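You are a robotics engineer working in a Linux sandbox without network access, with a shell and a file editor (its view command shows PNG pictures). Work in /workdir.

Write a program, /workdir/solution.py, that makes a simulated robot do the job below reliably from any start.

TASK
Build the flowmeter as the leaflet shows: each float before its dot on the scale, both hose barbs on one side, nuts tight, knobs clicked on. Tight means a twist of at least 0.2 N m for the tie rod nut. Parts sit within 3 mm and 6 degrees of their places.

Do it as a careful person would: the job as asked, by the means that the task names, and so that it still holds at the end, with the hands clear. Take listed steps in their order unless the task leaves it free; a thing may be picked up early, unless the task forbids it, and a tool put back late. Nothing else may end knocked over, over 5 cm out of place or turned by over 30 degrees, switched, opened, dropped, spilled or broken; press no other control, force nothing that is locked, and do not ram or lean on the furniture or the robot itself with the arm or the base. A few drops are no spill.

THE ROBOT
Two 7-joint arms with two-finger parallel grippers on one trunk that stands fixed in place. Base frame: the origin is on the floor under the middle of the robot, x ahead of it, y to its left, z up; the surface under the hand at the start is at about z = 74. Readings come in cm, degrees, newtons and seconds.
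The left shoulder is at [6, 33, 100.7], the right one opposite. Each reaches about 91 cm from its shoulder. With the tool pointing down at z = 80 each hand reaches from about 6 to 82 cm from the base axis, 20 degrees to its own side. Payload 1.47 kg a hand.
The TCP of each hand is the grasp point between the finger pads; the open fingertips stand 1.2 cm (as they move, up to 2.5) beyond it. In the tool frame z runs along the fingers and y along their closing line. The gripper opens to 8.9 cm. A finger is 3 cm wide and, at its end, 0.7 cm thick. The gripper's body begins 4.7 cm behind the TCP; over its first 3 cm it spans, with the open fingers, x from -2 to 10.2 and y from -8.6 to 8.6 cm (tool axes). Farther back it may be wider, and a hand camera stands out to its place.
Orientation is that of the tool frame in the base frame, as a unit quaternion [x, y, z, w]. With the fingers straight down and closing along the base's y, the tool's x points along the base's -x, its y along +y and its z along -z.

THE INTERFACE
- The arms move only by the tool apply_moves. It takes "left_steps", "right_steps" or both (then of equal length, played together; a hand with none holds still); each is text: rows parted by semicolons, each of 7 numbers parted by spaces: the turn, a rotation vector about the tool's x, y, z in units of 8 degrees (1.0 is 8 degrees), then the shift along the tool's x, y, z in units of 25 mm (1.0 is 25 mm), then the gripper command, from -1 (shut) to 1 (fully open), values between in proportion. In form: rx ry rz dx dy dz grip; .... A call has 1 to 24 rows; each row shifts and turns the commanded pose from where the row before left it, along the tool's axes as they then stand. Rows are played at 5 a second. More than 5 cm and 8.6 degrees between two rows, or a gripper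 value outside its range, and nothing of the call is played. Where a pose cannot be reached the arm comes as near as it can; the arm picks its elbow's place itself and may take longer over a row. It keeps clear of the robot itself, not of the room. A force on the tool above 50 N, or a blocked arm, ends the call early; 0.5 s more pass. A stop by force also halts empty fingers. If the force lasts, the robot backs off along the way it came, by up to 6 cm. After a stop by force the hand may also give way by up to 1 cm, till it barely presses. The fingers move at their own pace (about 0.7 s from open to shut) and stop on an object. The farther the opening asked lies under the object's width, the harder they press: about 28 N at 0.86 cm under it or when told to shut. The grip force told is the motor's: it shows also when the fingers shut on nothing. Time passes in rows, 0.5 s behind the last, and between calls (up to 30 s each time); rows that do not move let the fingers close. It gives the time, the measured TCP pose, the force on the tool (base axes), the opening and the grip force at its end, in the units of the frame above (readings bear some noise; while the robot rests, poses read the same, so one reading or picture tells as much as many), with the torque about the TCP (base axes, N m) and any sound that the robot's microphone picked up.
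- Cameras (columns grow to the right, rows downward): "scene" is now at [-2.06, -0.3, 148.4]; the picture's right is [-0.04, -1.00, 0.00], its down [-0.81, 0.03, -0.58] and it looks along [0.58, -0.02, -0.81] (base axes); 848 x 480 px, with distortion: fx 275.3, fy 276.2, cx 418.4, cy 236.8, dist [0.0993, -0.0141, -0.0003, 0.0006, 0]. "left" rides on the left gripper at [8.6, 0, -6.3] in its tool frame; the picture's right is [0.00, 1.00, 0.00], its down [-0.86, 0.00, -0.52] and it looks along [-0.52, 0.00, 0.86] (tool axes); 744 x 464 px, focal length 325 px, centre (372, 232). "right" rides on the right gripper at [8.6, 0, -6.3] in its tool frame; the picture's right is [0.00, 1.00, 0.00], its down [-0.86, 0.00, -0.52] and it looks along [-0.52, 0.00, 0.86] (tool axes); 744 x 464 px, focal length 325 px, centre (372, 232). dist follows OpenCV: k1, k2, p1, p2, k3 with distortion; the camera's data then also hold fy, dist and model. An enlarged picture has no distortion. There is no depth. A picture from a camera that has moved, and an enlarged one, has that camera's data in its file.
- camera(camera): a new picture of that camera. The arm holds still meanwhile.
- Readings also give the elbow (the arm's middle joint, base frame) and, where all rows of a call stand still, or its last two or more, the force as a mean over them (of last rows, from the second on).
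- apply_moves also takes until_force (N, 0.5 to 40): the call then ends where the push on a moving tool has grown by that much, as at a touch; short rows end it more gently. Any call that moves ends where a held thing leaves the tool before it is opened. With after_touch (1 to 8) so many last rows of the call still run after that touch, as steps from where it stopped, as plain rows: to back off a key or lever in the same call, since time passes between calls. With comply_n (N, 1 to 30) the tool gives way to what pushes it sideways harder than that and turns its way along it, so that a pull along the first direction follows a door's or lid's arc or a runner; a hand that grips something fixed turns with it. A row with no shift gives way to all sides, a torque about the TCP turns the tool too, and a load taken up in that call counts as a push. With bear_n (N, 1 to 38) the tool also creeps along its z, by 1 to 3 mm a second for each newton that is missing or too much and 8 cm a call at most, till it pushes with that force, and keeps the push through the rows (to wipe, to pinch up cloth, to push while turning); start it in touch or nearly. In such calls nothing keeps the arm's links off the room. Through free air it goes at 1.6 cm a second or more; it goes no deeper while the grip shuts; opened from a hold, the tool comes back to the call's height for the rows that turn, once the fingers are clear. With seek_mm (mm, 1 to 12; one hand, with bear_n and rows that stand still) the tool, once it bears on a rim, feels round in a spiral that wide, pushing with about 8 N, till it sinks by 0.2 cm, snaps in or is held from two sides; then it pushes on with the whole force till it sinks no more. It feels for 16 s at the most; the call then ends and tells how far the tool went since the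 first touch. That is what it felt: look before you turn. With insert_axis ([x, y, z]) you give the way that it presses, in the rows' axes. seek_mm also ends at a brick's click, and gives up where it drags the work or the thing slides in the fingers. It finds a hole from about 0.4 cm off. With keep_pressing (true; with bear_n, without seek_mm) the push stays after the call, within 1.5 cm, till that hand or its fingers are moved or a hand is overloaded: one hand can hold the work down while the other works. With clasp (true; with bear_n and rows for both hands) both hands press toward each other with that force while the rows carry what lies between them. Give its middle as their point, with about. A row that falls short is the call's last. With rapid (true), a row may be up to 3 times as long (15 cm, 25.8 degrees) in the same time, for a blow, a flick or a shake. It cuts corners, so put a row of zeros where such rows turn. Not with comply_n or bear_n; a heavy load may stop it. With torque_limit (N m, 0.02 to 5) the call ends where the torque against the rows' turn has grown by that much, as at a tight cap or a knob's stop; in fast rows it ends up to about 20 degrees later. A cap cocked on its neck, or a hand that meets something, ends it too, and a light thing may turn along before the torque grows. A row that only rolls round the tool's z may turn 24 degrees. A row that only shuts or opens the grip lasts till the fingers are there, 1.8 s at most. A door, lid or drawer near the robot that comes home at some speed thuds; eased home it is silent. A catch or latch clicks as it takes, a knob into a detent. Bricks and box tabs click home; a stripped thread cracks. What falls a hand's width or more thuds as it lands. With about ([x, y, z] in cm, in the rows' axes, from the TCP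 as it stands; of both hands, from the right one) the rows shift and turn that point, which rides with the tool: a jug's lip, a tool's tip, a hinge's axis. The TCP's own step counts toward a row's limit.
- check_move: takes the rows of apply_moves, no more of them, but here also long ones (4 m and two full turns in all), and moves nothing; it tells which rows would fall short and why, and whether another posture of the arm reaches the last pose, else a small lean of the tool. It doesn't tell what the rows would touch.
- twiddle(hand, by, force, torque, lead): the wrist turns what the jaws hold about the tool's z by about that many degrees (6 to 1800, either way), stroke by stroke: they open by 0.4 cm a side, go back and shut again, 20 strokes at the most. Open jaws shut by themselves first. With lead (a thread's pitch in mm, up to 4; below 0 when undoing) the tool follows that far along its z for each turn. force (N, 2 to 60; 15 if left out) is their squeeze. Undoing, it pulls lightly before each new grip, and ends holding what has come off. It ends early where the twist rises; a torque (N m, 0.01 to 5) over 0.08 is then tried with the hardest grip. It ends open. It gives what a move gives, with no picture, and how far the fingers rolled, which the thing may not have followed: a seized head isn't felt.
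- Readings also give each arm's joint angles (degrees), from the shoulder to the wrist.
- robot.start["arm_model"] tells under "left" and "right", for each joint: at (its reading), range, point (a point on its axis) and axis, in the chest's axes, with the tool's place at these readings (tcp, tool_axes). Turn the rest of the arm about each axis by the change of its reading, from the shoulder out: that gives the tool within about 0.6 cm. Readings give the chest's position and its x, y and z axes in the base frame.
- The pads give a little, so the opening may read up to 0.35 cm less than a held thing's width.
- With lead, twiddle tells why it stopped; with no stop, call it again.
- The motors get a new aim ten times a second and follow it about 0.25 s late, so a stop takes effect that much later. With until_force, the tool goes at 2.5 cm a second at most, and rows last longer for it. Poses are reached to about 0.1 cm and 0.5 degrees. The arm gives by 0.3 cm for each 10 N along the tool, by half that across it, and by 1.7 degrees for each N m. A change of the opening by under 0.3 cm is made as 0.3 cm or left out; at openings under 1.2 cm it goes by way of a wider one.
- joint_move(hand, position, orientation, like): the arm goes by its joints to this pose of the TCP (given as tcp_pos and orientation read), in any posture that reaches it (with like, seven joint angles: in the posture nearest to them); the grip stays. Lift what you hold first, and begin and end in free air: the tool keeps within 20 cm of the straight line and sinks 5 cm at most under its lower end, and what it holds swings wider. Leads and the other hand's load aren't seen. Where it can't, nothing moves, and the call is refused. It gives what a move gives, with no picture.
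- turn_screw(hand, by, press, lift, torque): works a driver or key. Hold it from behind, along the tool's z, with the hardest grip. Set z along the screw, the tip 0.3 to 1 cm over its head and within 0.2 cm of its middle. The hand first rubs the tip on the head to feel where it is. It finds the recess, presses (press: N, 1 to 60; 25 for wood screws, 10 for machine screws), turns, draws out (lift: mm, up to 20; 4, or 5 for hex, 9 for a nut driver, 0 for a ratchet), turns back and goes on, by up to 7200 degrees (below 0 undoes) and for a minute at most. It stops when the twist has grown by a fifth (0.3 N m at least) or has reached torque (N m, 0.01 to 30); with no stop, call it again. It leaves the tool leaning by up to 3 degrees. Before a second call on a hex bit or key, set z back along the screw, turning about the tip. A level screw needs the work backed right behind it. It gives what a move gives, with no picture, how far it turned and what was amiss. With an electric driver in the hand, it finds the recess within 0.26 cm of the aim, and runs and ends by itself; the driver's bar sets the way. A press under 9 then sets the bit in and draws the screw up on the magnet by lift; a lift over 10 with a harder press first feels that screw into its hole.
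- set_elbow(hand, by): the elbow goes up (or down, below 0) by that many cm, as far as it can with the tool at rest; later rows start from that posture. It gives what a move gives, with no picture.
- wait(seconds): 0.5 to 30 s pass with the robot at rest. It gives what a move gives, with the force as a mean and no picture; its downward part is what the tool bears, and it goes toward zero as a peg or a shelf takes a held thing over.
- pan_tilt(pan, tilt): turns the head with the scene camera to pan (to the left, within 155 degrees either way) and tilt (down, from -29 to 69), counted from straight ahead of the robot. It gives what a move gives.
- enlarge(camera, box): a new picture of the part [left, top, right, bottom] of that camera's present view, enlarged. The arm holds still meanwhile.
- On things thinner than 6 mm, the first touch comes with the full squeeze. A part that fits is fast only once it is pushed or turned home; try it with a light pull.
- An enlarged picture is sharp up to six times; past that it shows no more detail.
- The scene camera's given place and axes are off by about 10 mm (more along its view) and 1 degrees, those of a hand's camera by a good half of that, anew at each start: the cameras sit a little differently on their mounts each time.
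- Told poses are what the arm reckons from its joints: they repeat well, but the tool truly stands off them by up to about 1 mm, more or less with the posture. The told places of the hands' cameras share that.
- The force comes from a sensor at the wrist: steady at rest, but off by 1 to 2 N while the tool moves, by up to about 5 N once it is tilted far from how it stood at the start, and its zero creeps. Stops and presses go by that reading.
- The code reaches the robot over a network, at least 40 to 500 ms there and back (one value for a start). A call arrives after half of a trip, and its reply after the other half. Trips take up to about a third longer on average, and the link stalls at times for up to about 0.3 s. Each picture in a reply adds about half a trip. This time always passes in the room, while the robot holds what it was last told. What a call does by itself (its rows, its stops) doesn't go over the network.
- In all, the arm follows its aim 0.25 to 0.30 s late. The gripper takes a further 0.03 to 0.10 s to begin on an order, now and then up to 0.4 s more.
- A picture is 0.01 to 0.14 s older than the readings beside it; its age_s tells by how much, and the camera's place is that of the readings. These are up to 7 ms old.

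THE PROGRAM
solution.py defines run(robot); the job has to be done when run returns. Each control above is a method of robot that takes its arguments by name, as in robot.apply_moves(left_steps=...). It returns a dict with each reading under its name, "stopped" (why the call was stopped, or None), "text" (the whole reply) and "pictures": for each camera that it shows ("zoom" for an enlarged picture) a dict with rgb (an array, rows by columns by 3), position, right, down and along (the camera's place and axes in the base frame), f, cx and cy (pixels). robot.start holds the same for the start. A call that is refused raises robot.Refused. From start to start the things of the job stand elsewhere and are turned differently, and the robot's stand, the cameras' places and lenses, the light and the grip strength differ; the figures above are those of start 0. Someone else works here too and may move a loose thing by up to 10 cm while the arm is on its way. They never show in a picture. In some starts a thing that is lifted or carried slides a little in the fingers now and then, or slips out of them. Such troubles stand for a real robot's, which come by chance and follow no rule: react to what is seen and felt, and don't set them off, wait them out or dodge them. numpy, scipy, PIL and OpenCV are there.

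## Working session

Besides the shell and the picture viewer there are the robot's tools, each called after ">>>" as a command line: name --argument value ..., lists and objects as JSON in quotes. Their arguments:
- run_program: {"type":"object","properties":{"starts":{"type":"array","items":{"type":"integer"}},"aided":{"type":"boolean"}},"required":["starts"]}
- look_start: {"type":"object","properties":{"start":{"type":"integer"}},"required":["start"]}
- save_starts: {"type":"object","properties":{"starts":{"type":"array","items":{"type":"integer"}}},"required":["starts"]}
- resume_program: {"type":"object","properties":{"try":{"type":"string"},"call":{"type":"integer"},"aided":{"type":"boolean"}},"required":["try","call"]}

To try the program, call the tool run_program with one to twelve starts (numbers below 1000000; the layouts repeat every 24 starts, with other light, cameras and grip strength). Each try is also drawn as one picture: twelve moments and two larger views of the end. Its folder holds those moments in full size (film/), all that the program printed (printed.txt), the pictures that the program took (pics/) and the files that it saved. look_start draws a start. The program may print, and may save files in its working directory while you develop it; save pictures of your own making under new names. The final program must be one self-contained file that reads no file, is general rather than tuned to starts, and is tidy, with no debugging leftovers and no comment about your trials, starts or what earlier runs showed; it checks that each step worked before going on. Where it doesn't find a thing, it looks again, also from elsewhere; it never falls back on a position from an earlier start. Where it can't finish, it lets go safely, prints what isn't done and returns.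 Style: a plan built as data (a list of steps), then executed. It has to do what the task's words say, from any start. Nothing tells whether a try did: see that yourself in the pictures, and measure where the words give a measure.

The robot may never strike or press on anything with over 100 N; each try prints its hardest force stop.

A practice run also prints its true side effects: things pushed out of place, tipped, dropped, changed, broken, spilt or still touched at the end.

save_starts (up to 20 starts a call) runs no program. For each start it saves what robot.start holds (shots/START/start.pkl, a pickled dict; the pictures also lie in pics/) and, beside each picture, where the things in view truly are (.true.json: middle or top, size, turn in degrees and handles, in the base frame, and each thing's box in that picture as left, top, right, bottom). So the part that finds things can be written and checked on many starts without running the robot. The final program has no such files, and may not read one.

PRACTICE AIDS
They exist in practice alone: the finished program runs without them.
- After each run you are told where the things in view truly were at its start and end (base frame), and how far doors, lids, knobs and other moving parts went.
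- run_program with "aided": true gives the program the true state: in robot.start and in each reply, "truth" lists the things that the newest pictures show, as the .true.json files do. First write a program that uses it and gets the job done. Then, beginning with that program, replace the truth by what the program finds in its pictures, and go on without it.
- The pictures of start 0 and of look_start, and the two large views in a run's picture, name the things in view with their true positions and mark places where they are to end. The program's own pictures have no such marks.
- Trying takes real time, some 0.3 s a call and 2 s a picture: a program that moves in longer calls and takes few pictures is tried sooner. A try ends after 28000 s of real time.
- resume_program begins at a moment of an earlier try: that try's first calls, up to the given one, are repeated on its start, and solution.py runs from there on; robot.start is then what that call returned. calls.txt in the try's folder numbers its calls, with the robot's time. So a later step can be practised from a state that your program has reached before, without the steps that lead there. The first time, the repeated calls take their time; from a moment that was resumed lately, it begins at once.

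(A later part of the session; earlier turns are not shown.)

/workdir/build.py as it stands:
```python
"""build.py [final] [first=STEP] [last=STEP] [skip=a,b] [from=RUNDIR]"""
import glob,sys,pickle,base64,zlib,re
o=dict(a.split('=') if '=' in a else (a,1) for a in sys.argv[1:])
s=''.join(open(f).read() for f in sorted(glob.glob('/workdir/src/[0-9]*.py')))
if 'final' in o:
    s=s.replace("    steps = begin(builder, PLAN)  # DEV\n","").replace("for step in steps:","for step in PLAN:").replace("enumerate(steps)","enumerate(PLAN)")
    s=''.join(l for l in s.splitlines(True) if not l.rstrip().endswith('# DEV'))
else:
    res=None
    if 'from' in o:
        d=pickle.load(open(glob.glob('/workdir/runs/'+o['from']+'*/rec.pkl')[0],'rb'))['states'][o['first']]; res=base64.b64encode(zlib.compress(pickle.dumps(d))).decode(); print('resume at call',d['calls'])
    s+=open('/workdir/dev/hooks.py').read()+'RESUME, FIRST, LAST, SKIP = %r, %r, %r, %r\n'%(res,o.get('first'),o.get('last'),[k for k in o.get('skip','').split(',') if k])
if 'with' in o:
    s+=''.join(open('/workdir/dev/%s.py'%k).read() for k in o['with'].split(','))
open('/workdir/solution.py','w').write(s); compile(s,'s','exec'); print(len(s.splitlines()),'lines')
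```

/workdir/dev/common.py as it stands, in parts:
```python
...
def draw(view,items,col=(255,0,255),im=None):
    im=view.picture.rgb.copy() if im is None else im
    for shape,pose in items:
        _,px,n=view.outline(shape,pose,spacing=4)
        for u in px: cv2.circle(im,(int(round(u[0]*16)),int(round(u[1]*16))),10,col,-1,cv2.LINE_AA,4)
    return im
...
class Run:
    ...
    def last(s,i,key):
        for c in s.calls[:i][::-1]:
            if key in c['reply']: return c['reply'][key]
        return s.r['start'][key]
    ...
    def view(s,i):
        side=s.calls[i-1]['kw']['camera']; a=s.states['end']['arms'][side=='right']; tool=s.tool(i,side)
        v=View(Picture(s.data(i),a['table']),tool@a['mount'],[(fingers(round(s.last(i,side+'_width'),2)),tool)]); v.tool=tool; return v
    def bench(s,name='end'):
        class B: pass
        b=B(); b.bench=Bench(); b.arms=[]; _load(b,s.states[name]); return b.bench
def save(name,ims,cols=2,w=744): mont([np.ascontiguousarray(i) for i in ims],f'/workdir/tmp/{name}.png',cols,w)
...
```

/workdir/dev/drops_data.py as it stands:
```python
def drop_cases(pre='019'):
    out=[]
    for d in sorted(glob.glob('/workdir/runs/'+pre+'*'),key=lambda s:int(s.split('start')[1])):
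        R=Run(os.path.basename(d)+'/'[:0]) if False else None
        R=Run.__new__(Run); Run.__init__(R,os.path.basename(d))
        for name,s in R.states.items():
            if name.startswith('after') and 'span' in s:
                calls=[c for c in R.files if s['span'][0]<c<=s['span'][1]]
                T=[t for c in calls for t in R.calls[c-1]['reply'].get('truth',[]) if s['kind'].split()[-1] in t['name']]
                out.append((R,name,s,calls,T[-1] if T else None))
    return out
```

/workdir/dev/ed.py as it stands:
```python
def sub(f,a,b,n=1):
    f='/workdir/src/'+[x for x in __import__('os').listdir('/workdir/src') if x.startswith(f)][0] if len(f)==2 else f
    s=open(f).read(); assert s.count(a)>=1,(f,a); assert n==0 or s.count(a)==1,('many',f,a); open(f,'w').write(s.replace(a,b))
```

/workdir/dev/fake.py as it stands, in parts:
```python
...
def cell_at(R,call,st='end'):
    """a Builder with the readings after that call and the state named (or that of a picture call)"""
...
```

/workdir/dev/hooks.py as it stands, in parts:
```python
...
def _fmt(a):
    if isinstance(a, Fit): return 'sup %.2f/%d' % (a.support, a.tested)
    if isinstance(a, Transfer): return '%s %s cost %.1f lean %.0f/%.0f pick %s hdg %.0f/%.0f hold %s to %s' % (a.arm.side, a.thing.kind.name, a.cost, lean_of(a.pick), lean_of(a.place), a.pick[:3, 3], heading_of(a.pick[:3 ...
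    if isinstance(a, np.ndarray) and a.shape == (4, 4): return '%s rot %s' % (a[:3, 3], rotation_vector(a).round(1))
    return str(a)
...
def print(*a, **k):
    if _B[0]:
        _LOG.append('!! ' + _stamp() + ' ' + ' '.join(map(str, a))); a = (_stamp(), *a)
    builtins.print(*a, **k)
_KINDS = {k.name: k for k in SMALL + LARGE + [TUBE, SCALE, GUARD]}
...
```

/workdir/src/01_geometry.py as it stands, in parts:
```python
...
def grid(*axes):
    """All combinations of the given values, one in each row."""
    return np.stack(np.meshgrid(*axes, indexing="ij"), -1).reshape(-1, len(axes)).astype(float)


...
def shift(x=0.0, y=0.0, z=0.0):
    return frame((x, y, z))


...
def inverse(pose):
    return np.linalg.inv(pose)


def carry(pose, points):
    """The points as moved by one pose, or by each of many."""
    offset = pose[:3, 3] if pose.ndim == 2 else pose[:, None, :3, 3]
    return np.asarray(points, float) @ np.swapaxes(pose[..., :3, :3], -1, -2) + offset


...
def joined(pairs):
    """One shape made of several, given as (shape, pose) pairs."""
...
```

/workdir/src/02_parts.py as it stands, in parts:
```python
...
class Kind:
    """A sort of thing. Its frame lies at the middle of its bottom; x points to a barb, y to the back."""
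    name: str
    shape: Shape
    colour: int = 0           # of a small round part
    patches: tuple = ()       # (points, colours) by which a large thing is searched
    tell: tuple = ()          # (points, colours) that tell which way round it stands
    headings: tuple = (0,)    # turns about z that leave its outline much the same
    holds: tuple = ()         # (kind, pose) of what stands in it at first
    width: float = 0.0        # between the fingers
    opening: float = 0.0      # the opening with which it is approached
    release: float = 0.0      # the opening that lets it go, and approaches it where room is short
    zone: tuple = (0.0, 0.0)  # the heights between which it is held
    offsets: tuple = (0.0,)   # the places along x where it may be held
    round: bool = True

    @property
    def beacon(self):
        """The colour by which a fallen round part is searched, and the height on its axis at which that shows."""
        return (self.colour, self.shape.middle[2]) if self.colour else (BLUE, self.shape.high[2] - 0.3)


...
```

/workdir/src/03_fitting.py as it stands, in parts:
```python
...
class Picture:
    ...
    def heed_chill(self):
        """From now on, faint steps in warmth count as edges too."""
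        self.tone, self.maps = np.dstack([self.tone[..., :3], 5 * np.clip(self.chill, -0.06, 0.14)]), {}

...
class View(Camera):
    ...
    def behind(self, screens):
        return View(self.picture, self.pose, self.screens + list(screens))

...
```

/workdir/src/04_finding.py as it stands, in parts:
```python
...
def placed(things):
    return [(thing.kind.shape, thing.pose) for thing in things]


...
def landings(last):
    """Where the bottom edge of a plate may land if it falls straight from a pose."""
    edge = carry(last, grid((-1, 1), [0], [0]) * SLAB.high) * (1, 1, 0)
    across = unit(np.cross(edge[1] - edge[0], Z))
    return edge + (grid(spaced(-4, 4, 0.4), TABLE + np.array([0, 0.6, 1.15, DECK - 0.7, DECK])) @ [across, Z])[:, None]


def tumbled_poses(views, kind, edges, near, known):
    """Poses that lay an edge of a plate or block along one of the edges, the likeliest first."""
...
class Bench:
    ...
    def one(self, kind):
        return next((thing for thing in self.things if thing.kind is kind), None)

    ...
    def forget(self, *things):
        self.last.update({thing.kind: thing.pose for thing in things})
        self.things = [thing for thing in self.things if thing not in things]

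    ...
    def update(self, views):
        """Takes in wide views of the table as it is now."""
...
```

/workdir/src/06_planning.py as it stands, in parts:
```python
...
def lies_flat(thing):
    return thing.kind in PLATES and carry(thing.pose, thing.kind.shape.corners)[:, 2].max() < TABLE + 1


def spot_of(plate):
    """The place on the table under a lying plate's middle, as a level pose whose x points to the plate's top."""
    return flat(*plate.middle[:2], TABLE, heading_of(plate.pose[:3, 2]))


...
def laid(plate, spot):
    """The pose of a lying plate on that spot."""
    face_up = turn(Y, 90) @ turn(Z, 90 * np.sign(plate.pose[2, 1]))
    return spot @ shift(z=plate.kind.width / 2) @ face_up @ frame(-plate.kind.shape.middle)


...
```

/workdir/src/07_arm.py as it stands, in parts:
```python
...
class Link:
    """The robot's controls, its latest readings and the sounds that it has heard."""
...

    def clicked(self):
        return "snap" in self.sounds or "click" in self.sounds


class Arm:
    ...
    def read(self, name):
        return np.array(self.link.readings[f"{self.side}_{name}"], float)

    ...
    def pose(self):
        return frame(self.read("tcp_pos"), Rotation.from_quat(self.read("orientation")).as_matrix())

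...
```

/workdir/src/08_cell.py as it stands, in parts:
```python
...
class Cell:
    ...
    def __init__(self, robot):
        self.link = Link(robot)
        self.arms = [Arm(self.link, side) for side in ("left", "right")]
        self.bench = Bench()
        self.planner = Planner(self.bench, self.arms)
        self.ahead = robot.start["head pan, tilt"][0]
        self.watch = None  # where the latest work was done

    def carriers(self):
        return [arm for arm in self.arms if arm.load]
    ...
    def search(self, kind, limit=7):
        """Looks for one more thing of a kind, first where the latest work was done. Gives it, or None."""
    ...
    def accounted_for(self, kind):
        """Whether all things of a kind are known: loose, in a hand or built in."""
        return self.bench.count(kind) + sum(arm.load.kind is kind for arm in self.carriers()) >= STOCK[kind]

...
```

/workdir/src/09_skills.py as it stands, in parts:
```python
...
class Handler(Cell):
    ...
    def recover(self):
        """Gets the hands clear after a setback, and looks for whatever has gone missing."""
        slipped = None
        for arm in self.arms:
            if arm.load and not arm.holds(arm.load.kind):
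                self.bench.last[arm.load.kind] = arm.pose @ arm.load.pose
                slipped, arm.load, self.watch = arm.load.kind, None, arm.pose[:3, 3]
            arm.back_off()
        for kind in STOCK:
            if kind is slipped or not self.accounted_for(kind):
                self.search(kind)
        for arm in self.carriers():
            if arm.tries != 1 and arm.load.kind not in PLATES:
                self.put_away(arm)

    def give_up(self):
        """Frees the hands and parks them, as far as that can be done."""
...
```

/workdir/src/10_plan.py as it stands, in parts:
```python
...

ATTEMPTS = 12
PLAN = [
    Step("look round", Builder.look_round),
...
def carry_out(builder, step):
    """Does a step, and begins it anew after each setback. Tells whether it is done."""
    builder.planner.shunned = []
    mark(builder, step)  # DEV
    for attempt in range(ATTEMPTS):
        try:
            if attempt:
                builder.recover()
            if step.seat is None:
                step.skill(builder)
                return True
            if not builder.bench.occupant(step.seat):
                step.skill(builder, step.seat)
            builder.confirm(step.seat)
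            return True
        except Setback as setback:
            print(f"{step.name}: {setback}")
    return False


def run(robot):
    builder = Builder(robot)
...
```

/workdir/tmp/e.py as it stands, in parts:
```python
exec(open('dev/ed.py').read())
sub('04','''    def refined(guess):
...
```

```bash
cd /workdir && python - <<'EOF'
exec(open('dev/ed.py').read())
sub('09','''        for kind in STOCK:
            if kind is slipped or not self.accounted_for(kind):
                self.search(kind)
''','''        for kind in STOCK:
            if kind is slipped or not (self.accounted_for(kind) or kind in self.missed):
                if not self.search(kind):
                    self.missed.add(kind)
''')
sub('08','''        self.watch = None  # where the latest work was done
''','''        self.watch = None  # where the latest work was done
        self.missed = set()  # the kinds of which one has been searched for in vain
''')
sub('10','''ATTEMPTS = 12
''','''ATTEMPTS, PATIENCE_S = 12, 1500
''')
sub('10','''    builder.planner.shunned = []
''','''    builder.planner.shunned, builder.missed, begun = [], set(), builder.link.time
''')
sub('10','''            print(f"{step.name}: {setback}")
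    return False
''','''            print(f"{step.name}: {setback}")
            if attempt > 2 and builder.link.time > begun + PATIENCE_S:
                break
    return False
''')
sub('07','''    def clicked(self):''','''    @property
    def time(self):
        return self.readings["time_s"]

    def clicked(self):''')
EOF
cat > dev/t23.py <<'EOF'
exec(open('/workdir/dev/fake.py').read()); exec(open('/workdir/dev/drops_data.py').read())
C=drop_cases()
R,name,s,calls,T=C[19]
B=R.bench(name); kind=_KINDS[s['kind']]; last=s['last']
V=[R.view(c) for c in calls[:4]]; [v.picture.heed_chill() for v in V]
base=B.one(BASE).pose
print(T, carry(inverse(base),np.array(T['centre'])), 'last',_fmt(inverse(base)@last))
near=carry(last,kind.shape.middle); others=B.near(np.append(near[:2],TABLE)); known=joined(placed(others))
for k,p in enumerate(islice(tumbled_poses(V,kind,landings(last),near,known),12)):
    clear=[v.behind(placed(others)) for v in V]
    f=fit(clear,SLAB,p,(0.3,0.3,0.3,3,2,2),tries=2)
    print(k,_fmt(inverse(base)@p),carry(inverse(base)@p,SLAB.middle),'->',carry(inverse(base)@f.pose,SLAB.middle),_fmt(f))
save('t22',[draw(v,[(kind.shape,last)]) for v in V],2,744)
EOF
python build.py; timeout 200 python dev/t23.py; grep -n "def line_scores" -A14 src/04_finding.py
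```

```text
3047 lines
{'name': 'tube guard', 'centre': [46.2, -41.6, 80.2], 'size': [11.0, 0.4, 10.6], 'yaw': -127.0, 'tilt': 21, 'foot_top_z': [75.2, 85.3]} [ 2.249 -3.03   6.144] last [ 0.017 -2.834  5.967] rot [-0.1 -0.3  0.3]
0 [ 0.296 -3.016 -0.035] rot [4.2 0.2 0.3] [ 0.318 -3.4    5.251] -> [ 0.333 -3.328  5.22 ] sup 0.48/284
1 [ 0.301 -3.018  1.087] rot [  -0.3    6.5 -179.6] [ 0.322 -3.403  6.373] -> [ 0.131 -3.345  6.297] sup 0.46/293
2 [ 0.307 -3.023  2.837] rot [  -0.3    6.5 -179.6] [ 0.328 -3.408  8.123] -> [ 0.161 -3.455  8.008] sup 0.42/329
3 [-0.297 -2.227  2.841] rot [-3.8  0.2  0.3] [-0.279 -1.872  8.129] -> [-0.115 -1.851  7.902] sup 0.44/301
4 [ 0.312 -3.426  3.563] rot [4.2 0.2 0.3] [ 0.333 -3.811  8.849] -> [ 0.256 -3.85   8.904] sup 0.50/451
5 [0.295 0.179 3.518] rot [  -0.4   19.  -178.7] [ 0.319 -0.938  8.699] -> [ 0.055 -0.737  8.713] sup 0.50/318
6 [0.288 0.984 2.807] rot [  -0.4   25.3 -178. ] [ 0.314 -0.491  7.897] -> [ 0.545 -0.534  7.894] sup 0.51/267
7 [ 0.313 -3.83   3.507] rot [-11.8   0.2   0.3] [ 0.327 -2.742  8.694] -> [-0.092 -2.41   8.374] sup 0.46/433
8 [-0.283 -7.012  0.597] rot [  -0.3  -24.8 -178. ] [-0.271 -5.566  5.695] -> [-0.252 -5.636  5.64 ] sup 0.35/463
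9 [-0.275 -7.009  2.923] rot [  -0.2  -37.1 -175.8] [-0.267 -4.867  7.771] -> [-0.226 -5.101  7.586] sup 0.32/474
10 [ 0.313 -6.608 -0.004] rot [  -0.3  -24.8 -178. ] [ 0.325 -5.161  5.094] -> [ 0.29  -5.221  5.123] sup 0.36/465
11 [ 0.316 -6.211  1.147] rot [  -0.3  -24.8 -178. ] [ 0.328 -4.764  6.246] -> [ 0.277 -4.919  6.198] sup 0.31/471
236:def line_scores(views, ends):
237-    """How well the views show each of these straight edges."""
238-    points, scores = ends[..., :1, :] + spaced(0.05, 0.95, 0.13)[:, None] * np.diff(ends, axis=-2), []
239-    for view in views:
240-        pixels = view.project(points)
241-        way = np.round(heading_of(pixels[..., -1:, :] - pixels[..., :1, :]) / 22.5 + 4).astype(int) % 8
242-        pixels = np.round(pixels).astype(int)
243-        inside = view.inside(pixels)
244-        strength = view.picture.edge_maps(2)[way, pixels[..., 1] * inside, pixels[..., 0] * inside]
245-        scores.append((strength * inside).mean(-1, dtype=float))
246-    return np.mean(scores, axis=0)
247-
248-
249-def clearest_edges(views, near, known):
250-    """The longest and clearest of the straight edges around a point that are not part of a known shape."""
```

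View /workdir/tmp/t22.png

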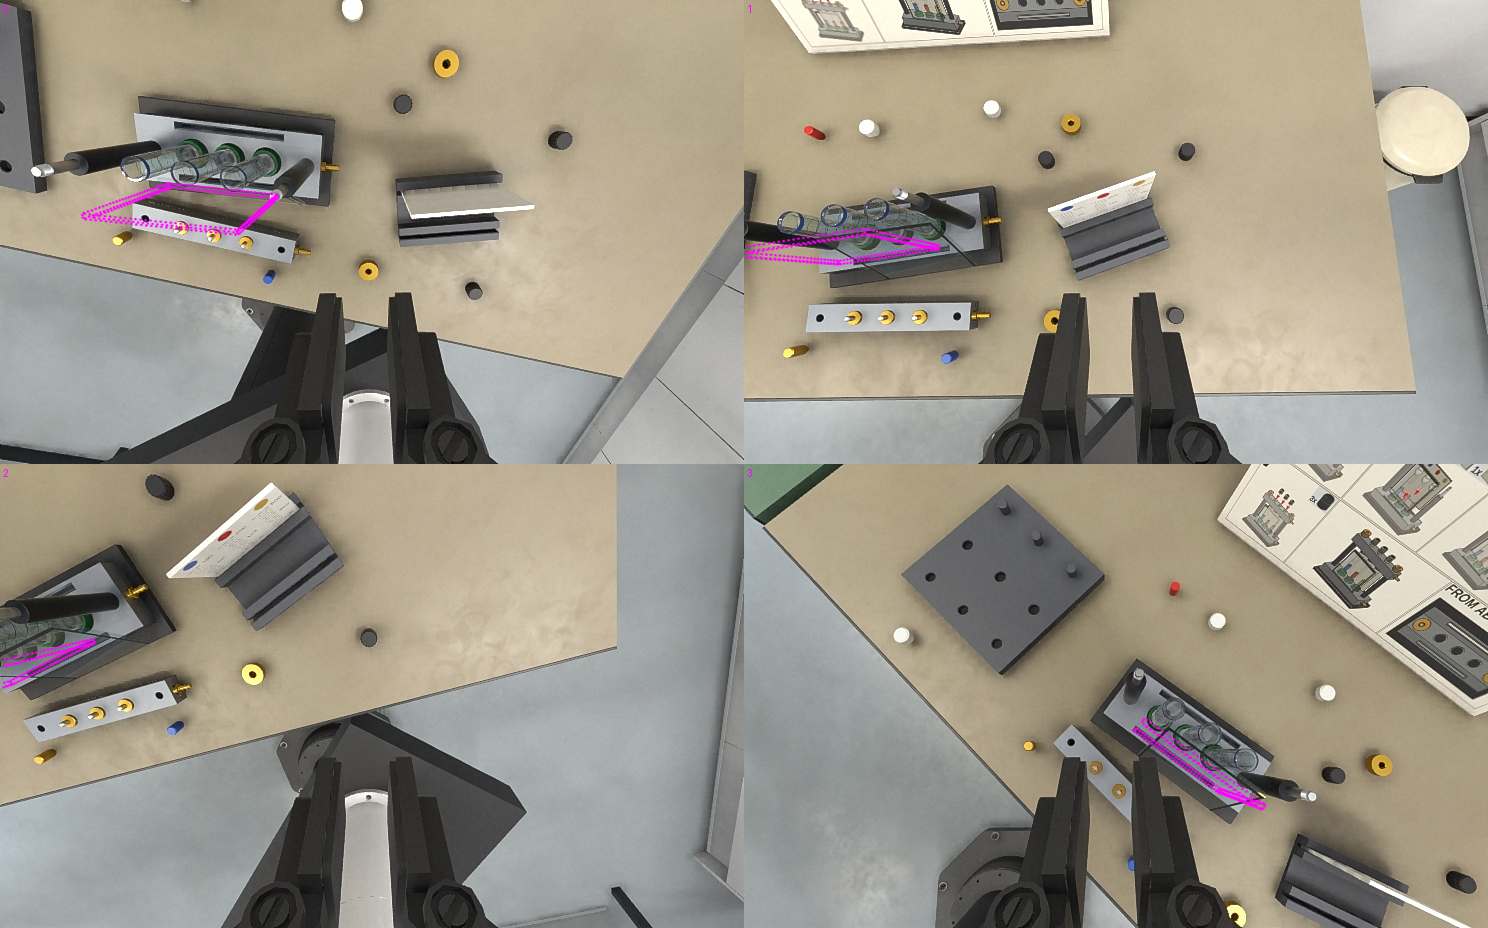

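```bash
cd /workdir && python - <<'EOF'
exec(open('dev/ed.py').read())
sub('04','''    """Where the bottom edge of a plate may land if it falls straight from a pose."""
    edge = carry(last, grid((-1, 1), [0], [0]) * SLAB.high) * (1, 1, 0)''','''    """Where the middle part of a plate's bottom edge may land if it falls from a pose."""
    edge = carry(last, grid((-3, 3), [0], [0])) * (1, 1, 0)''')
EOF
python build.py >/dev/null; export OMP_NUM_THREADS=1; (timeout 400 python dev/t13.py 4 19 2 4 > tmp/a.txt 2>&1 &  timeout 400 python dev/t13.py 4 7 9 25 > tmp/b.txt 2>&1; wait); cut -c1-250 tmp/a.txt tmp/b.txt
```

```text
2 scale plate 14.3s err 19.3 sup 0.64/292 tilt 0/88 yaw -1/4 swung -0 | 0.63, 295, 0.81 0.61, 297, 0.81 0.26, 295, 0.6 0.61, 327, 0.78 0.38, 329, 0.74 0.43, 352, 0.75 0.53, 372, 0.78 0.54, 303, 0.78 0.51, 327, 0.76
4 tube guard 18.8s err 0.6 sup 0.59/382 tilt 0/3 yaw -90/-90 swung 0 | 0.57, 358, 0.8 0.58, 401, 0.85 0.43, 322, 0.71 0.6, 390, 0.77 0.32, 265, 0.59 0.42, 456, 0.63 0.27, 283, 0.56 0.38, 417, 0.57 0.32, 407, 0.56
19 tube guard 17.0s err 0.2 sup 0.59/392 tilt 21/19 yaw -127/-127 swung -0 | 0.41, 403, 0.8 0.46, 373, 0.75 0.46, 356, 0.86 0.47, 480, 0.63 0.0, 336, 0.0 0.41, 403, 0.8 0.6, 418, 0.65 0.56, 385, 0.65 0.42, 423, 0.66
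7 scale plate 18.1s err 0.2 sup 0.68/335 tilt 22/23 yaw -150/-151 swung 0 | 0.53, 312, 0.74 0.37, 463, 0.65 0.34, 393, 0.65 0.67, 336, 0.75 0.37, 463, 0.65 0.34, 393, 0.65 0.36, 396, 0.65 0.35, 354, 0.65 0.41, 303, 0.65
9 scale plate 14.4s err 0.2 sup 0.63/389 tilt 9/9 yaw 113/113 swung 0 | 0.41, 437, 0.69 0.3, 430, 0.58 0.63, 389, 0.66 0.5, 357, 0.65 0.38, 418, 0.66 0.5, 339, 0.66 0.42, 444, 0.66 0.43, 438, 0.66
25 scale plate 12.7s err 0.1 sup 0.84/337 tilt 8/8 yaw -1/-1 swung -0 | 0.75, 333, 0.75 0.52, 396, 0.72 0.54, 369, 0.69 0.41, 289, 0.57 0.3, 298, 0.54 0.46, 329, 0.7
```

```bash
cd /workdir && grep -h '^==' runs/018*start*/log.txt | head -26; for d in runs/027* runs/028* runs/029* runs/030*; do echo $d; grep -h '^==\|END' $d/log.txt; done; ls runs | tail -5; df -h /workdir | tail -1
```

```text
== look round  call 0  t 0 cpu 0
== base within reach  call 11  t 24 cpu 7
== seal cup 1  call 11  t 24 cpu 7
== seal cup 2  call 33  t 69 cpu 15
== seal cup 3  call 58  t 117 cpu 25
== flow tube 1  call 77  t 154 cpu 32
== flow tube 2  call 95  t 192 cpu 37
== flow tube 3  call 115  t 237 cpu 43
== float 1  call 130  t 270 cpu 48
== float 2  call 144  t 298 cpu 53
== float 3  call 161  t 329 cpu 58
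== float stop 1  call 175  t 359 cpu 64
== float stop 2  call 190  t 392 cpu 70
== float stop 3  call 208  t 430 cpu 76
== tube guard  call 222  t 460 cpu 82
== scale plate  call 255  t 529 cpu 88
== valve block  call 283  t 589 cpu 94
== nut 1  call 302  t 628 cpu 99
== nut 2  call 323  t 810 cpu 104
== knob 1  call 351  t 1020 cpu 110
== knob 2  call 382  t 1084 cpu 120
== knob 3  call 427  t 1171 cpu 146
== stand back  call 490  t 1298 cpu 180
== look round  call 0  t 0 cpu 0
== base within reach  call 24  t 70 cpu 26
== seal cup 1  call 24  t 70 cpu 26
runs/027_start106
== scale plate  call 0  t 331 cpu 1
!! [46 445s] END cpu 24
runs/028_start96
== scale plate  call 0  t 429 cpu 1
!! [37 520s] END cpu 28
runs/029_start102
== scale plate  call 0  t 395 cpu 1
!! [77 677s] END cpu 107
runs/030_start111
== scale plate  call 0  t 413 cpu 1
!! [84 666s] END cpu 29
027_start106
028_start96
029_start102
030_start111
031_start109
/dev/vda        252G  5.0G   77G   7% /
```

```bash
cd /workdir && cat > dev/bulk.py <<'EOF'

# DEV: random drops, go on after a failed step, cap on calls
PATIENCE_S = 600
_begin = begin
def begin(b, plan):
    rnd = random.Random(int(1000 * abs(sum(b.link.readings['left_tcp_pos']) + sum(b.link.readings['right_tcp_pos']))))
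    DROPS.update({'tube guard': rnd.uniform(0.08, 0.95), 'scale plate': rnd.uniform(0.08, 0.95)})
    if rnd.random() < 0.6: DROPS['valve block'] = rnd.uniform(0.08, 0.95)
    return _begin(b, plan)
_carry_out = carry_out
def carry_out(b, step):
    ok = _carry_out(b, step)
    print('RESULT', step.name, ok) if step.name in ('tube guard', 'scale plate', 'valve block') or not ok else None
    if not ok: b.give_up()
    return True
_capped = Link.call
def _cap(self, control, **kw):
    if len(_REC) > 620: raise RuntimeError('call cap')
    return _capped(self, control, **kw)
Link.call = _cap
EOF
python build.py "last=valve block" with=drops,bulk && python dev/lint.py | head -30; rm -rf old/src_032; cp -r src old/src_032
```

```text
3100 lines
unused local corners in edges
unused local moved in joined
unused local at in fingers
unused local tilt in tilted
unused local heights in likely_poses
unused local score in likely_poses
unused local view in likely_poses
unused local hue in blobs
unused local area in blobs
unused local spot in examine
unused local on_table in fit_fallen
unused local middle in variants
unused local size in variants
unused local things in genexpr
unused local seen in read_scale
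unused local others in locate
unused local pixel in suspects
unused local column in __init__
unused local rise in climb
unused local column in transfer
unused local radius in dragging
unused local x in course
unused local bearing in course
unused local others in study
unused local others in refit
unused local swept in slide_out
unused local seats in _dump
unused local ix in _dump
unused local o in _load
unused globals ['Ring']
```

```bash
cd /workdir && cat > dev/t24.py <<'EOF'
exec(open('/workdir/dev/fake.py').read())
R=Run('031'); b=cell_at(R,27); _B[0]=b; _LOGGING[0]=True
b.bench.last[GUARD]=R.calls[27]['state']['lasts']['tube guard']
b.bench.forget(*[t for t in b.bench.things if t.kind is GUARD]); b.bench.last[GUARD]=R.calls[27]['state']['lasts']['tube guard']
V=iter([R.view(c) for c in (28,30,32,34,37,40,42)])
b.look_at=lambda *a,**k: next(V)
t=b.search(GUARD); print(t.middle, lies_flat(t))
v=R.view(34).behind(placed([o for o in b.bench.near(t.middle) if o is not t])); v.picture.heed_chill()
t.pose=laid(t,spot_of(t)); f=fit([v],SLAB,shift(1,-1)@t.pose,(2.5,2.5,0,0,0,15),pivot=spot_of(t)); print(_fmt(f),carry(f.pose,SLAB.middle))
print(b.link.time)
EOF
timeout 300 python dev/t24.py 2>&1 | cut -c1-200 | grep -v 'tumbled\|trued'
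```

```text
   [0 446s] trace tube guard sup 0.88/363 [50.255  5.228 74.2  ] (90, -154) TRUTH [([50.2, 5.2, 74.2], 90)]
   [0 446s] trace tube guard sup 0.85/494 [50.202  5.226 74.2  ] (90, -154) TRUTH [([50.2, 5.2, 74.2], 90)]
[0 446s] [50.202  5.226 74.2  ] True
[0 446s] sup 0.86/131 [50.087  4.952 74.2  ]
[0 446s] 445.8
```

>>> run_program --starts '[72,74,76,78,81,83,85,87,89,91,93,95]' --aided true

```text
start 72: the program ran to its end; ended at 1613 s after 503 calls; force stops 0; side effects: none; picture: runs/032_start72/film.png
truly, at the start (base frame, cm): flowmeter base middle [53.4, -3.0, 82.2], turned 98.0 degrees; seal cup middle [51.4, 14.8, 75.1], turned 8.0 degrees; flow tube middle [55.0, 34.0, 80.7], turned -90.0 degrees; blue float middle [40.9, 15.5, 74.6], turned 176.0 degrees; float stop middle [43.8, 42.3, 74.9], turned 173.0 degrees; seal cup middle [45.4, -44.9, 75.1], turned -74.0 degrees; flow tube middle [55.0, 27.5, 80.7], turned -90.0 degrees; red float middle [66.9, 10.1, 75.1], turned 125.0 degrees; float stop middle [35.4, 19.1, 74.9], turned -151.0 degrees; seal cup middle [74.4, -32.5, 75.1], turned -170.0 degrees; flow tube middle [55.0, 21.0, 80.7], turned -90.0 degrees; gold float middle [64.9, 17.5, 75.1], turned 0.0 degrees; float stop middle [63.9, 28.5, 74.9], turned -160.0 degrees; scale plate middle [51.5, -24.0, 79.9], turned -61.0 degrees; tube guard middle [46.6, -26.7, 79.9], turned -61.0 degrees; valve block middle [40.7, -0.5, 75.9], turned -94.0 degrees
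truly, at the end (base frame, cm): flowmeter base middle [53.4, -2.9, 82.2], turned 98.0 degrees; seal cup middle [53.5, -3.5, 77.3], turned -32.0 degrees; flow tube middle [53.0, 0.4, 81.8], turned -142.0 degrees; blue float middle [54.1, -7.2, 80.3], turned 4.0 degrees; float stop middle [54.1, -7.2, 87.3], turned 61.0 degrees; seal cup middle [54.0, -7.2, 77.3], turned 20.0 degrees; flow tube middle [53.5, -3.5, 81.8], turned -126.0 degrees; red float middle [53.5, -3.5, 80.3], turned 114.0 degrees; float stop middle [53.5, -3.5, 87.3], turned -143.0 degrees; seal cup middle [53.0, 0.4, 77.3], turned -99.0 degrees; flow tube middle [54.1, -7.3, 81.8], turned -7.0 degrees; gold float middle [53.1, 0.4, 80.3], turned -7.0 degrees; float stop middle [53.0, 0.4, 87.3], turned 35.0 degrees; scale plate middle [52.4, -15.4, 78.1], turned -23.0 degrees; tube guard middle [56.2, -3.1, 81.5], turned 98.0 degrees; valve block middle [53.4, -2.4, 89.2], turned 98.0 degrees
[203 440s] float stop 1: the left hand did not arrive: stopped in row 8 (left hand): the held thing left the tool; the commanded pose is now the measured one
[307 668s] DROP tube guard share 0.57 at [46.38 -6.24  5.68] in base [-1.7   7.43  5.61]
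[309 674s] tube guard: the held thing left the tool
[344 771s] RESULT tube guard True
[355 799s] DROP scale plate share 0.33 at [ 46.07 -16.66   2.56] in base [-12.01   9.3    2.45]
[357 803s] scale plate: the held thing left the tool
[366 832s] scale plate: there is no way to get at the scale plate
[375 893s] scale plate: there is no way to get at the scale plate
[384 951s] scale plate: there is no way to get at the scale plate
[393 1013s] scale plate: there is no way to get at the scale plate
[402 1075s] scale plate: there is no way to get at the scale plate
[413 1140s] scale plate: there is no way to get at the scale plate
[422 1202s] scale plate: there is no way to get at the scale plate
[431 1262s] scale plate: there is no way to get at the scale plate
[441 1329s] scale plate: there is no way to get at the scale plate
[450 1389s] scale plate: there is no way to get at the scale plate
[450 1389s] RESULT scale plate False
[463 1442s] DROP valve block share 0.13 at [40.62  0.48 11.97] in base [ 5.69 12.28 11.92]
[465 1446s] valve block: the held thing left the tool
[503 1613s] RESULT valve block True
[503 1613s] The flowmeter is built.
[503 1613s] END cpu 809

start 74: the program ran to its end; ended at 1858 s after 610 calls; force stops 0; side effects: fm guard on the floor; fm nut1 on the floor; picture: runs/032_start74/film.png
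truly, at the start (base frame, cm): flowmeter base middle [61.3, 1.2, 82.2], turned -4.0 degrees; seal cup middle [51.0, 10.7, 75.1], turned -175.0 degrees; flow tube middle [54.4, 43.8, 80.7], turned -92.0 degrees; blue float middle [33.8, 34.3, 75.1], turned -45.0 degrees; float stop middle [61.6, 18.8, 74.9], turned -86.0 degrees; seal cup middle [70.5, -13.4, 75.1], turned -168.0 degrees; flow tube middle [54.2, 37.3, 80.7], turned -92.0 degrees; red float middle [61.0, 49.2, 75.1], turned -52.0 degrees; float stop middle [63.1, 11.5, 74.9], turned 56.0 degrees; seal cup middle [39.0, -8.2, 75.1], turned 172.0 degrees; flow tube middle [54.0, 30.8, 80.7], turned -92.0 degrees; gold float middle [50.1, 23.7, 75.1], turned 149.0 degrees; float stop middle [59.9, 23.7, 74.9], turned 179.0 degrees; scale plate middle [64.8, -17.6, 79.9], turned -92.0 degrees; tube guard middle [59.2, -17.3, 79.9], turned -92.0 degrees; valve block middle [37.3, 14.4, 75.9], turned -96.0 degrees
truly, at the end (base frame, cm): flowmeter base middle [53.4, 2.2, 82.2], turned 0.0 degrees; seal cup middle [52.9, 2.2, 77.3], turned 155.0 degrees; flow tube middle [56.7, 2.1, 81.8], turned -105.0 degrees; blue float middle [49.3, 2.2, 80.3], turned -75.0 degrees; float stop middle [56.7, 2.1, 87.3], turned -116.0 degrees; seal cup middle [56.7, 2.1, 77.3], turned 165.0 degrees; flow tube middle [49.2, 2.2, 81.8], turned -105.0 degrees; red float middle [52.8, 2.1, 80.3], turned -102.0 degrees; float stop middle [49.1, 2.1, 87.3], turned 41.0 degrees; seal cup middle [49.1, 2.2, 77.3], turned -154.0 degrees; flow tube middle [52.8, 2.2, 81.8], turned -120.0 degrees; gold float middle [56.8, 2.1, 80.3], turned 118.0 degrees; float stop middle [52.9, 2.2, 87.3], turned 119.0 degrees; scale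 plate middle [52.8, 4.9, 81.5], turned 0.0 degrees; tube guard middle [46.5, -62.2, 0.2], turned 86.0 degrees; valve block middle [53.8, 2.2, 89.2], turned 0.0 degrees
[56 135s] seal cup 1: the fingers did not close on the seal cup
[290 631s] DROP tube guard share 0.21 at [ 51.81 -16.3    2.03] in base [ -1.   -18.51   2.06]
[292 635s] tube guard: the held thing left the tool
[302 677s] tube guard: the table's edge is not where it seemed
[346 787s] tube guard: the tube guard has not come to the table's edge
[408 1108s] tube guard: no tube guard is to be found
[443 1264s] tube guard: no tube guard is to be found
[443 1264s] RESULT tube guard False
[458 1297s] DROP scale plate share 0.84 at [52.96  4.95 11.15] in base [ 0.01  2.69 11.2 ]
[460 1304s] scale plate: the held thing left the tool
[537 1651s] scale plate: there was no way to take the scale plate as it lay
[592 1812s] RESULT scale plate True
[610 1858s] RESULT valve block True
[610 1858s] The flowmeter is built.
[610 1858s] END cpu 830

start 76: the program ran to its end; ended at 1364 s after 621 calls; force stops 0; side effects: fm scale is still touched; picture: runs/032_start76/film.png
truly, at the start (base frame, cm): flowmeter base middle [67.8, 7.9, 82.2], turned -119.0 degrees; seal cup middle [79.0, -22.9, 75.1], turned 155.0 degrees; flow tube middle [62.1, 39.6, 80.7], turned -91.0 degrees; blue float middle [52.7, 16.2, 75.1], turned 87.0 degrees; float stop middle [74.7, 24.2, 74.9], turned -64.0 degrees; seal cup middle [47.2, -32.4, 75.1], turned 153.0 degrees; flow tube middle [61.9, 33.1, 80.7], turned -91.0 degrees; red float middle [53.0, 21.5, 75.1], turned -157.0 degrees; float stop middle [83.6, 22.0, 74.9], turned -168.0 degrees; seal cup middle [72.5, -39.4, 75.1], turned 87.0 degrees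; flow tube middle [61.8, 26.6, 80.7], turned -91.0 degrees; gold float middle [46.3, 20.0, 75.1], turned 138.0 degrees; float stop middle [59.1, 52.6, 74.9], turned -125.0 degrees; scale plate middle [69.8, -14.1, 79.9], turned -56.0 degrees; tube guard middle [65.2, -17.2, 79.9], turned -56.0 degrees; valve block middle [48.0, 5.2, 75.9], turned -88.0 degrees
truly, at the end (base frame, cm): flowmeter base middle [55.1, 7.4, 82.2], turned -169.0 degrees; seal cup middle [51.9, 6.7, 77.3], turned -123.0 degrees; flow tube middle [55.7, 7.5, 81.8], turned -139.0 degrees; blue float middle [59.3, 8.2, 80.3], turned 92.0 degrees; float stop middle [55.7, 7.5, 87.3], turned -69.0 degrees; seal cup middle [59.4, 8.2, 77.3], turned -29.0 degrees; flow tube middle [59.4, 8.2, 81.8], turned 101.0 degrees; red float middle [55.7, 7.5, 80.3], turned 169.0 degrees; float stop middle [52.0, 6.8, 87.3], turned 173.0 degrees; seal cup middle [55.7, 7.5, 77.3], turned -125.0 degrees; flow tube middle [52.0, 6.7, 81.8], turned -109.0 degrees; gold float middle [52.0, 6.7, 80.3], turned 84.0 degrees; float stop middle [59.4, 8.2, 87.3], turned 171.0 degrees; scale plate middle [56.2, 4.9, 84.9], turned -169.0 degrees; tube guard middle [55.5, 51.0, 79.3], turned -30.0 degrees; valve block middle [58.1, 59.9, 75.9], turned 0.0 degrees
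[256 546s] DROP tube guard share 0.60 at [53.74  2.33 11.92] in base [ 2.95  4.74 11.91]
[258 553s] tube guard: the held thing left the tool
[277 631s] tube guard: there was no way to take the tube guard as it lay
[290 688s] tube guard: there was no way to take the tube guard as it lay
[452 1059s] tube guard: the tube guard does not go in
[531 1203s] tube guard: the tube guard does not go in
[531 1203s] RESULT tube guard False
[598 1280s] DROP scale plate share 0.95 at [56.27  4.94  5.82] in base [-0.01  2.7   5.8 ]
[600 1287s] scale plate: the held thing left the tool
[621 1364s]     return arm, self.deliver(arm, goal)
                ~~~~~~~~~~~~^^^^^^^^^^^
  File "solution.py", line 2666, in deliver
    target = self.take_aim(arm, goal, target)
  File "solution.py", line 2583, in take_aim
    views = [arm.look(), arm.look(carry(arm.pose @ arm.load.pose, near_end * X) - sideways / 2, 7 + aside)]
                         ~~~~~~~~^^^^^^^^^^^^^^^^^^^^^^^^^^^^^^^^^^^^^^^^^^^^^^^^^^^^^^^^^^^^^^^^^^^^^^^^^
  File "solution.py", line 2158, in look
    picture = self.snap(point, span)
  File "solution.py", line 2154, in snap
    return Picture(self.link.call("enlarge", camera=self.side, box=box)["pictures"]["zoom"], self.table)
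                   ~~~~~~~~~~~~~~^^^^^^^^^^^^^^^^^^^^^^^^^^^^^^^^^^^^^^
  File "solution.py", line 3098, in _cap
    if len(_REC) > 620: raise RuntimeError('call cap')
                        ^^^^^^^^^^^^^^^^^^^^^^^^^^^^^^
RuntimeError: call cap

[621 1364s] END cpu 371

start 78: the program ran to its end; ended at 1909 s after 621 calls; force stops 0; side effects: fm scale is still touched; picture: runs/032_start78/film.png
truly, at the start (base frame, cm): flowmeter base middle [50.9, -9.1, 82.2], turned 113.0 degrees; seal cup middle [28.5, -36.6, 75.1], turned 168.0 degrees; flow tube middle [45.3, 22.5, 80.7], turned -90.0 degrees; blue float middle [24.1, 24.3, 75.1], turned -139.0 degrees; float stop middle [30.6, -0.3, 74.9], turned -135.0 degrees; seal cup middle [47.6, -40.5, 75.1], turned -94.0 degrees; flow tube middle [45.3, 16.0, 80.7], turned -90.0 degrees; red float middle [23.1, 7.2, 75.1], turned 45.0 degrees; float stop middle [59.3, 7.6, 74.9], turned 92.0 degrees; seal cup middle [54.3, -41.9, 75.1], turned -13.0 degrees; flow tube middle [45.3, 9.5, 80.7], turned -90.0 degrees; gold float middle [56.9, 16.0, 75.1], turned 88.0 degrees; float stop middle [61.0, 31.2, 74.9], turned -32.0 degrees; scale plate middle [54.6, -29.8, 79.9], turned -82.0 degrees; tube guard middle [49.0, -30.5, 79.9], turned -82.0 degrees; valve block middle [26.9, -18.5, 75.9], turned -83.0 degrees
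truly, at the end (base frame, cm): flowmeter base middle [50.9, -9.1, 82.2], turned 113.0 degrees; seal cup middle [49.6, -6.1, 77.3], turned -171.0 degrees; flow tube middle [49.7, -6.1, 81.8], turned 8.0 degrees; blue float middle [52.5, -13.1, 80.3], turned -96.0 degrees; float stop middle [49.7, -6.1, 87.3], turned 113.0 degrees; seal cup middle [51.1, -9.5, 77.3], turned -54.0 degrees; flow tube middle [51.1, -9.5, 81.8], turned -127.0 degrees; red float middle [51.2, -9.5, 80.3], turned 1.0 degrees; float stop middle [51.1, -9.6, 87.3], turned 85.0 degrees; seal cup middle [52.5, -13.1, 77.3], turned 162.0 degrees; flow tube middle [52.6, -13.1, 81.8], turned -142.0 degrees; gold float middle [49.6, -6.2, 80.3], turned 78.0 degrees; float stop middle [52.6, -13.1, 87.3], turned -69.0 degrees; scale plate middle [49.3, -12.5, 83.6], turned 113.0 degrees; tube guard middle [53.8, -8.4, 81.5], turned 113.0 degrees; valve block middle [26.9, -18.5, 75.9], turned -83.0 degrees
[25 57s] seal cup 1: the right hand did not arrive: stopped in row 10 (right hand): the held thing left the tool; the commanded pose is now the measured one
[257 534s] DROP tube guard share 0.94 at [53.63 -8.49  5.84] in base [-0.01 -2.69  5.8 ]
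[259 540s] tube guard: the held thing left the tool
[280 686s] tube guard: there was no way to take the tube guard as it lay
[299 799s] tube guard: there was no way to take the tube guard as it lay
[318 902s] tube guard: there was no way to take the tube guard as it lay
[332 988s] tube guard: there was no way to take the tube guard as it lay
[348 1086s] tube guard: there was no way to take the tube guard as it lay
[416 1445s] tube guard: no tube guard is to be found
[416 1445s] RESULT tube guard False
[426 1479s] DROP scale plate share 0.75 at [ 43.13 -16.43   1.52] in base [-3.08 10.09  1.44]
[428 1486s] scale plate: the held thing left the tool
[545 1761s] scale plate: the scale plate does not go in
[621 1909s]     arm.back_off()
    ~~~~~~~~~~~~^^
  File "solution.py", line 2116, in back_off
    self.rise(perch - self.aim[2, 3])
    ~~~~~~~~~^^^^^^^^^^^^^^^^^^^^^^^^
  File "solution.py", line 2110, in rise
    self.follow([shift(z=height) @ self.aim], step=0.6)
    ~~~~~~~~~~~^^^^^^^^^^^^^^^^^^^^^^^^^^^^^^^^^^^^^^^^
  File "solution.py", line 3059, in _drop_follow
    return _follow(self, *legs, step=step)
  File "solution.py", line 2103, in follow
    stopped = self.play(targets)
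  File "solution.py", line 2078, in play
    stopped = self.link.call("apply_moves", **{f"{self.side}_steps": ";".join(rows)}, **options)["stopped"]
              ~~~~~~~~~~~~~~^^^^^^^^^^^^^^^^^^^^^^^^^^^^^^^^^^^^^^^^^^^^^^^^^^^^^^^^^^^^^^^^^^^^
  File "solution.py", line 3098, in _cap
    if len(_REC) > 620: raise RuntimeError('call cap')
                        ^^^^^^^^^^^^^^^^^^^^^^^^^^^^^^
RuntimeError: call cap

[621 1909s] END cpu 856

start 81: the program ran to its end; ended at 1916 s after 589 calls; force stops 0; side effects: none; picture: runs/032_start81/film.png
truly, at the start (base frame, cm): flowmeter base middle [63.7, -11.9, 82.2], turned 89.0 degrees; seal cup middle [58.3, -34.1, 75.1], turned 65.0 degrees; flow tube middle [65.0, 24.0, 80.7], turned -90.0 degrees; blue float middle [71.0, 2.9, 75.1], turned -59.0 degrees; float stop middle [63.7, 32.9, 74.9], turned -88.0 degrees; seal cup middle [51.1, -6.6, 75.1], turned -157.0 degrees; flow tube middle [65.0, 17.5, 80.7], turned -90.0 degrees; red float middle [43.6, 14.4, 75.1], turned 14.0 degrees; float stop middle [76.2, -4.2, 74.9], turned -76.0 degrees; seal cup middle [57.6, -48.5, 75.1], turned 164.0 degrees; flow tube middle [65.0, 11.0, 80.7], turned -90.0 degrees; gold float middle [61.7, 5.6, 75.1], turned -125.0 degrees; float stop middle [53.9, 32.8, 74.9], turned 155.0 degrees; scale plate middle [75.0, -32.7, 79.9], turned -70.0 degrees; tube guard middle [69.8, -34.6, 79.9], turned -70.0 degrees; valve block middle [44.9, -16.1, 75.9], turned -95.0 degrees
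truly, at the end (base frame, cm): flowmeter base middle [60.9, -12.9, 82.2], turned 89.0 degrees; flow tube middle [61.0, -13.4, 81.8], turned -55.0 degrees; blue float middle [61.0, -17.4, 80.3], turned -48.0 degrees; float stop middle [60.9, -17.3, 87.3], turned -149.0 degrees; flow tube middle [61.1, -9.6, 81.8], turned 172.0 degrees; float stop middle [61.1, -9.7, 87.3], turned -135.0 degrees; seal cup middle [60.9, -17.2, 77.3], turned -48.0 degrees; flow tube middle [60.9, -17.3, 81.8], turned 162.0 degrees; float stop middle [61.0, -13.4, 87.3], turned 94.0 degrees; scale plate middle [58.0, -13.5, 81.5], turned 89.0 degrees; tube guard middle [63.6, -13.4, 81.5], turned 89.0 degrees; valve block middle [61.0, -12.4, 89.2], turned 89.0 degrees; tie rod nut middle [42.6, -23.6, 74.7], turned 92.0 degrees; tie rod nut middle [50.8, -45.0, 74.7], turned -21.0 degrees; valve knob middle [66.5, 2.1, 74.9], turned 124.0 degrees; valve knob middle [58.3, -39.4, 74.8], turned -93.0 degrees
[291 720s] DROP tube guard share 0.25 at [ 64.35 -30.23   3.98] in base [-16.7   -3.52   3.64]
[293 724s] tube guard: the held thing left the tool
[310 785s] tube guard: there was no way to take the tube guard as it lay
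[387 1037s] RESULT tube guard True
[394 1057s] DROP scale plate share 0.59 at [ 52.85 -21.97   3.91] in base [-8.62  8.    3.81]
[396 1064s] scale plate: the held thing left the tool
[411 1133s] scale plate: there was no way to take the scale plate as it lay
[450 1268s] RESULT scale plate True
[462 1302s] DROP valve block share 0.90 at [ 55.28 -13.4   15.37] in base [-0.13  5.72 15.27]
[464 1310s] valve block: the held thing left the tool
[479 1398s] valve block: there was no way to take the valve block as it lay
[496 1484s] valve block: there was no way to take the valve block as it lay
[516 1593s] valve block: there was no way to take the valve block as it lay
[538 1717s] valve block: there was no way to take the valve block as it lay
[559 1836s] valve block: there was no way to take the valve block as it lay
[589 1916s] RESULT valve block True
[589 1916s] The flowmeter is built.
[589 1916s] END cpu 707

start 83: the program ran to its end; ended at 2049 s after 618 calls; force stops 0; side effects: none; picture: runs/032_start83/film.png
truly, at the start (base frame, cm): flowmeter base middle [62.3, 14.0, 82.2], turned 88.0 degrees; seal cup middle [43.6, -19.1, 75.1], turned -60.0 degrees; flow tube middle [63.2, 43.6, 80.7], turned -91.0 degrees; blue float middle [44.8, 19.9, 75.1], turned -108.0 degrees; float stop middle [72.7, 6.2, 74.9], turned 109.0 degrees; seal cup middle [49.7, -25.1, 75.1], turned 138.0 degrees; flow tube middle [63.1, 37.1, 80.7], turned -91.0 degrees; red float middle [73.0, 21.7, 75.1], turned 97.0 degrees; float stop middle [72.3, 34.9, 74.9], turned 18.0 degrees; seal cup middle [79.9, -18.7, 75.1], turned -76.0 degrees; flow tube middle [63.0, 30.6, 80.7], turned -91.0 degrees; gold float middle [62.0, 56.2, 75.1], turned 172.0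 degrees; float stop middle [68.3, 45.7, 74.9], turned -62.0 degrees; scale plate middle [64.3, -18.8, 79.9], turned -77.0 degrees; tube guard middle [58.8, -20.0, 79.9], turned -77.0 degrees; valve block middle [48.8, 4.5, 75.9], turned 120.0 degrees
truly, at the end (base frame, cm): flowmeter base middle [55.0, 9.9, 82.2], turned 50.0 degrees; seal cup middle [52.2, 6.6, 77.3], turned 140.0 degrees; flow tube middle [57.1, 12.3, 81.8], turned -115.0 degrees; blue float middle [52.4, 6.6, 80.3], turned -108.0 degrees; float stop middle [54.7, 9.5, 87.3], turned 146.0 degrees; flow tube middle [54.6, 9.5, 81.8], turned -116.0 degrees; float stop middle [52.3, 6.5, 87.3], turned -7.0 degrees; flow tube middle [52.3, 6.5, 81.8], turned -56.0 degrees; float stop middle [57.1, 12.3, 87.3], turned -177.0 degrees; scale plate middle [52.7, 11.3, 81.5], turned 50.0 degrees; tube guard middle [56.8, 7.8, 81.5], turned 50.0 degrees; valve block middle [55.3, 10.2, 89.2], turned 50.0 degrees; tie rod nut middle [63.9, -37.3, 74.7], turned 30.0 degrees; tie rod nut middle [58.0, -30.7, 74.7], turned -126.0 degrees; valve knob middle [46.5, -36.1, 74.9], turned -175.0 degrees; valve knob middle [74.7, -0.9, 74.9], turned 82.0 degrees
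[239 606s] float stop 2: the float stop is not where it was
[309 766s] tube guard: the tube guard has slipped out of the fingers
[330 878s] DROP tube guard share 0.60 at [56.84 -2.45  1.53] in base [-7.92 -9.22  1.55]
[332 884s] tube guard: the held thing left the tool
[346 948s] tube guard: there was no way to take the tube guard as it lay
[428 1198s] RESULT tube guard True
[438 1229s] DROP scale plate share 0.24 at [54.74 -6.69  1.51] in base [-12.67 -10.26   1.4 ]
[440 1234s] scale plate: the held thing left the tool
[453 1299s] scale plate: there was no way to take the scale plate as it lay
[526 1526s] RESULT scale plate True
[536 1553s] DROP valve block share 0.24 at [55.11 45.41  5.34] in base [27.67 22.96  5.4 ]
[538 1558s] valve block: the held thing left the tool
[550 1644s] valve block: there was no way to take the valve block as it lay
[563 1729s] valve block: there was no way to take the valve block as it lay
[575 1820s] valve block: there was no way to take the valve block as it lay
[588 1914s] valve block: there was no way to take the valve block as it lay
[618 2048s] RESULT valve block True
[618 2048s] The flowmeter is built.
[618 2048s] END cpu 746

start 85: the program ran to its end; ended at 1400 s after 621 calls; force stops 0; side effects: fm head is still touched; picture: runs/032_start85/film.png
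truly, at the start (base frame, cm): flowmeter base middle [58.6, -5.0, 82.2], turned -161.0 degrees; seal cup middle [56.2, -44.6, 75.1], turned -54.0 degrees; flow tube middle [55.2, 29.7, 80.7], turned -95.0 degrees; blue float middle [67.0, 8.6, 75.1], turned -75.0 degrees; float stop middle [40.1, 37.2, 74.9], turned 133.0 degrees; seal cup middle [48.3, -19.5, 75.1], turned -168.0 degrees; flow tube middle [54.7, 23.2, 80.7], turned -95.0 degrees; red float middle [34.2, 29.1, 75.1], turned 60.0 degrees; float stop middle [72.4, 7.8, 74.9], turned -120.0 degrees; seal cup middle [34.8, -31.0, 75.1], turned 84.0 degrees; flow tube middle [54.1, 16.7, 80.7], turned -95.0 degrees; gold float middle [69.6, 22.7, 75.1], turned 116.0 degrees; float stop middle [68.7, 32.6, 74.9], turned 92.0 degrees; scale plate middle [68.3, -27.8, 79.9], turned -120.0 degrees; tube guard middle [63.5, -24.9, 79.9], turned -120.0 degrees; valve block middle [36.1, 0.5, 75.9], turned 88.0 degrees
truly, at the end (base frame, cm): flowmeter base middle [53.7, -6.5, 82.2], turned -160.0 degrees; seal cup middle [57.8, -5.0, 77.3], turned 143.0 degrees; flow tube middle [50.7, -7.6, 81.8], turned -100.0 degrees; blue float middle [57.8, -5.1, 80.3], turned -121.0 degrees; float stop middle [54.3, -6.3, 87.3], turned 78.0 degrees; seal cup middle [54.2, -6.3, 77.3], turned 97.0 degrees; flow tube middle [54.3, -6.3, 81.8], turned -131.0 degrees; red float middle [54.3, -6.3, 80.3], turned 28.0 degrees; float stop middle [50.7, -7.6, 87.3], turned 153.0 degrees; seal cup middle [50.7, -7.6, 77.3], turned 108.0 degrees; flow tube middle [57.9, -5.0, 81.8], turned 110.0 degrees; gold float middle [50.7, -7.6, 80.3], turned -106.0 degrees; float stop middle [57.9, -5.0, 87.3], turned 83.0 degrees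; scale plate middle [55.0, -8.9, 81.5], turned -160.0 degrees; tube guard middle [53.6, -45.1, 79.3], turned 150.0 degrees; valve block middle [53.2, -6.7, 90.1], turned -160.0 degrees
[246 507s] DROP tube guard share 0.61 at [46.26 -0.49  1.54] in base [ 5.4  -8.22  1.53]
[248 514s] tube guard: the held thing left the tool
[339 699s] tube guard: the tube guard does not go in
[429 891s] tube guard: the tube guard does not go in
[530 1111s] tube guard: the tube guard does not go in
[530 1111s] RESULT tube guard False
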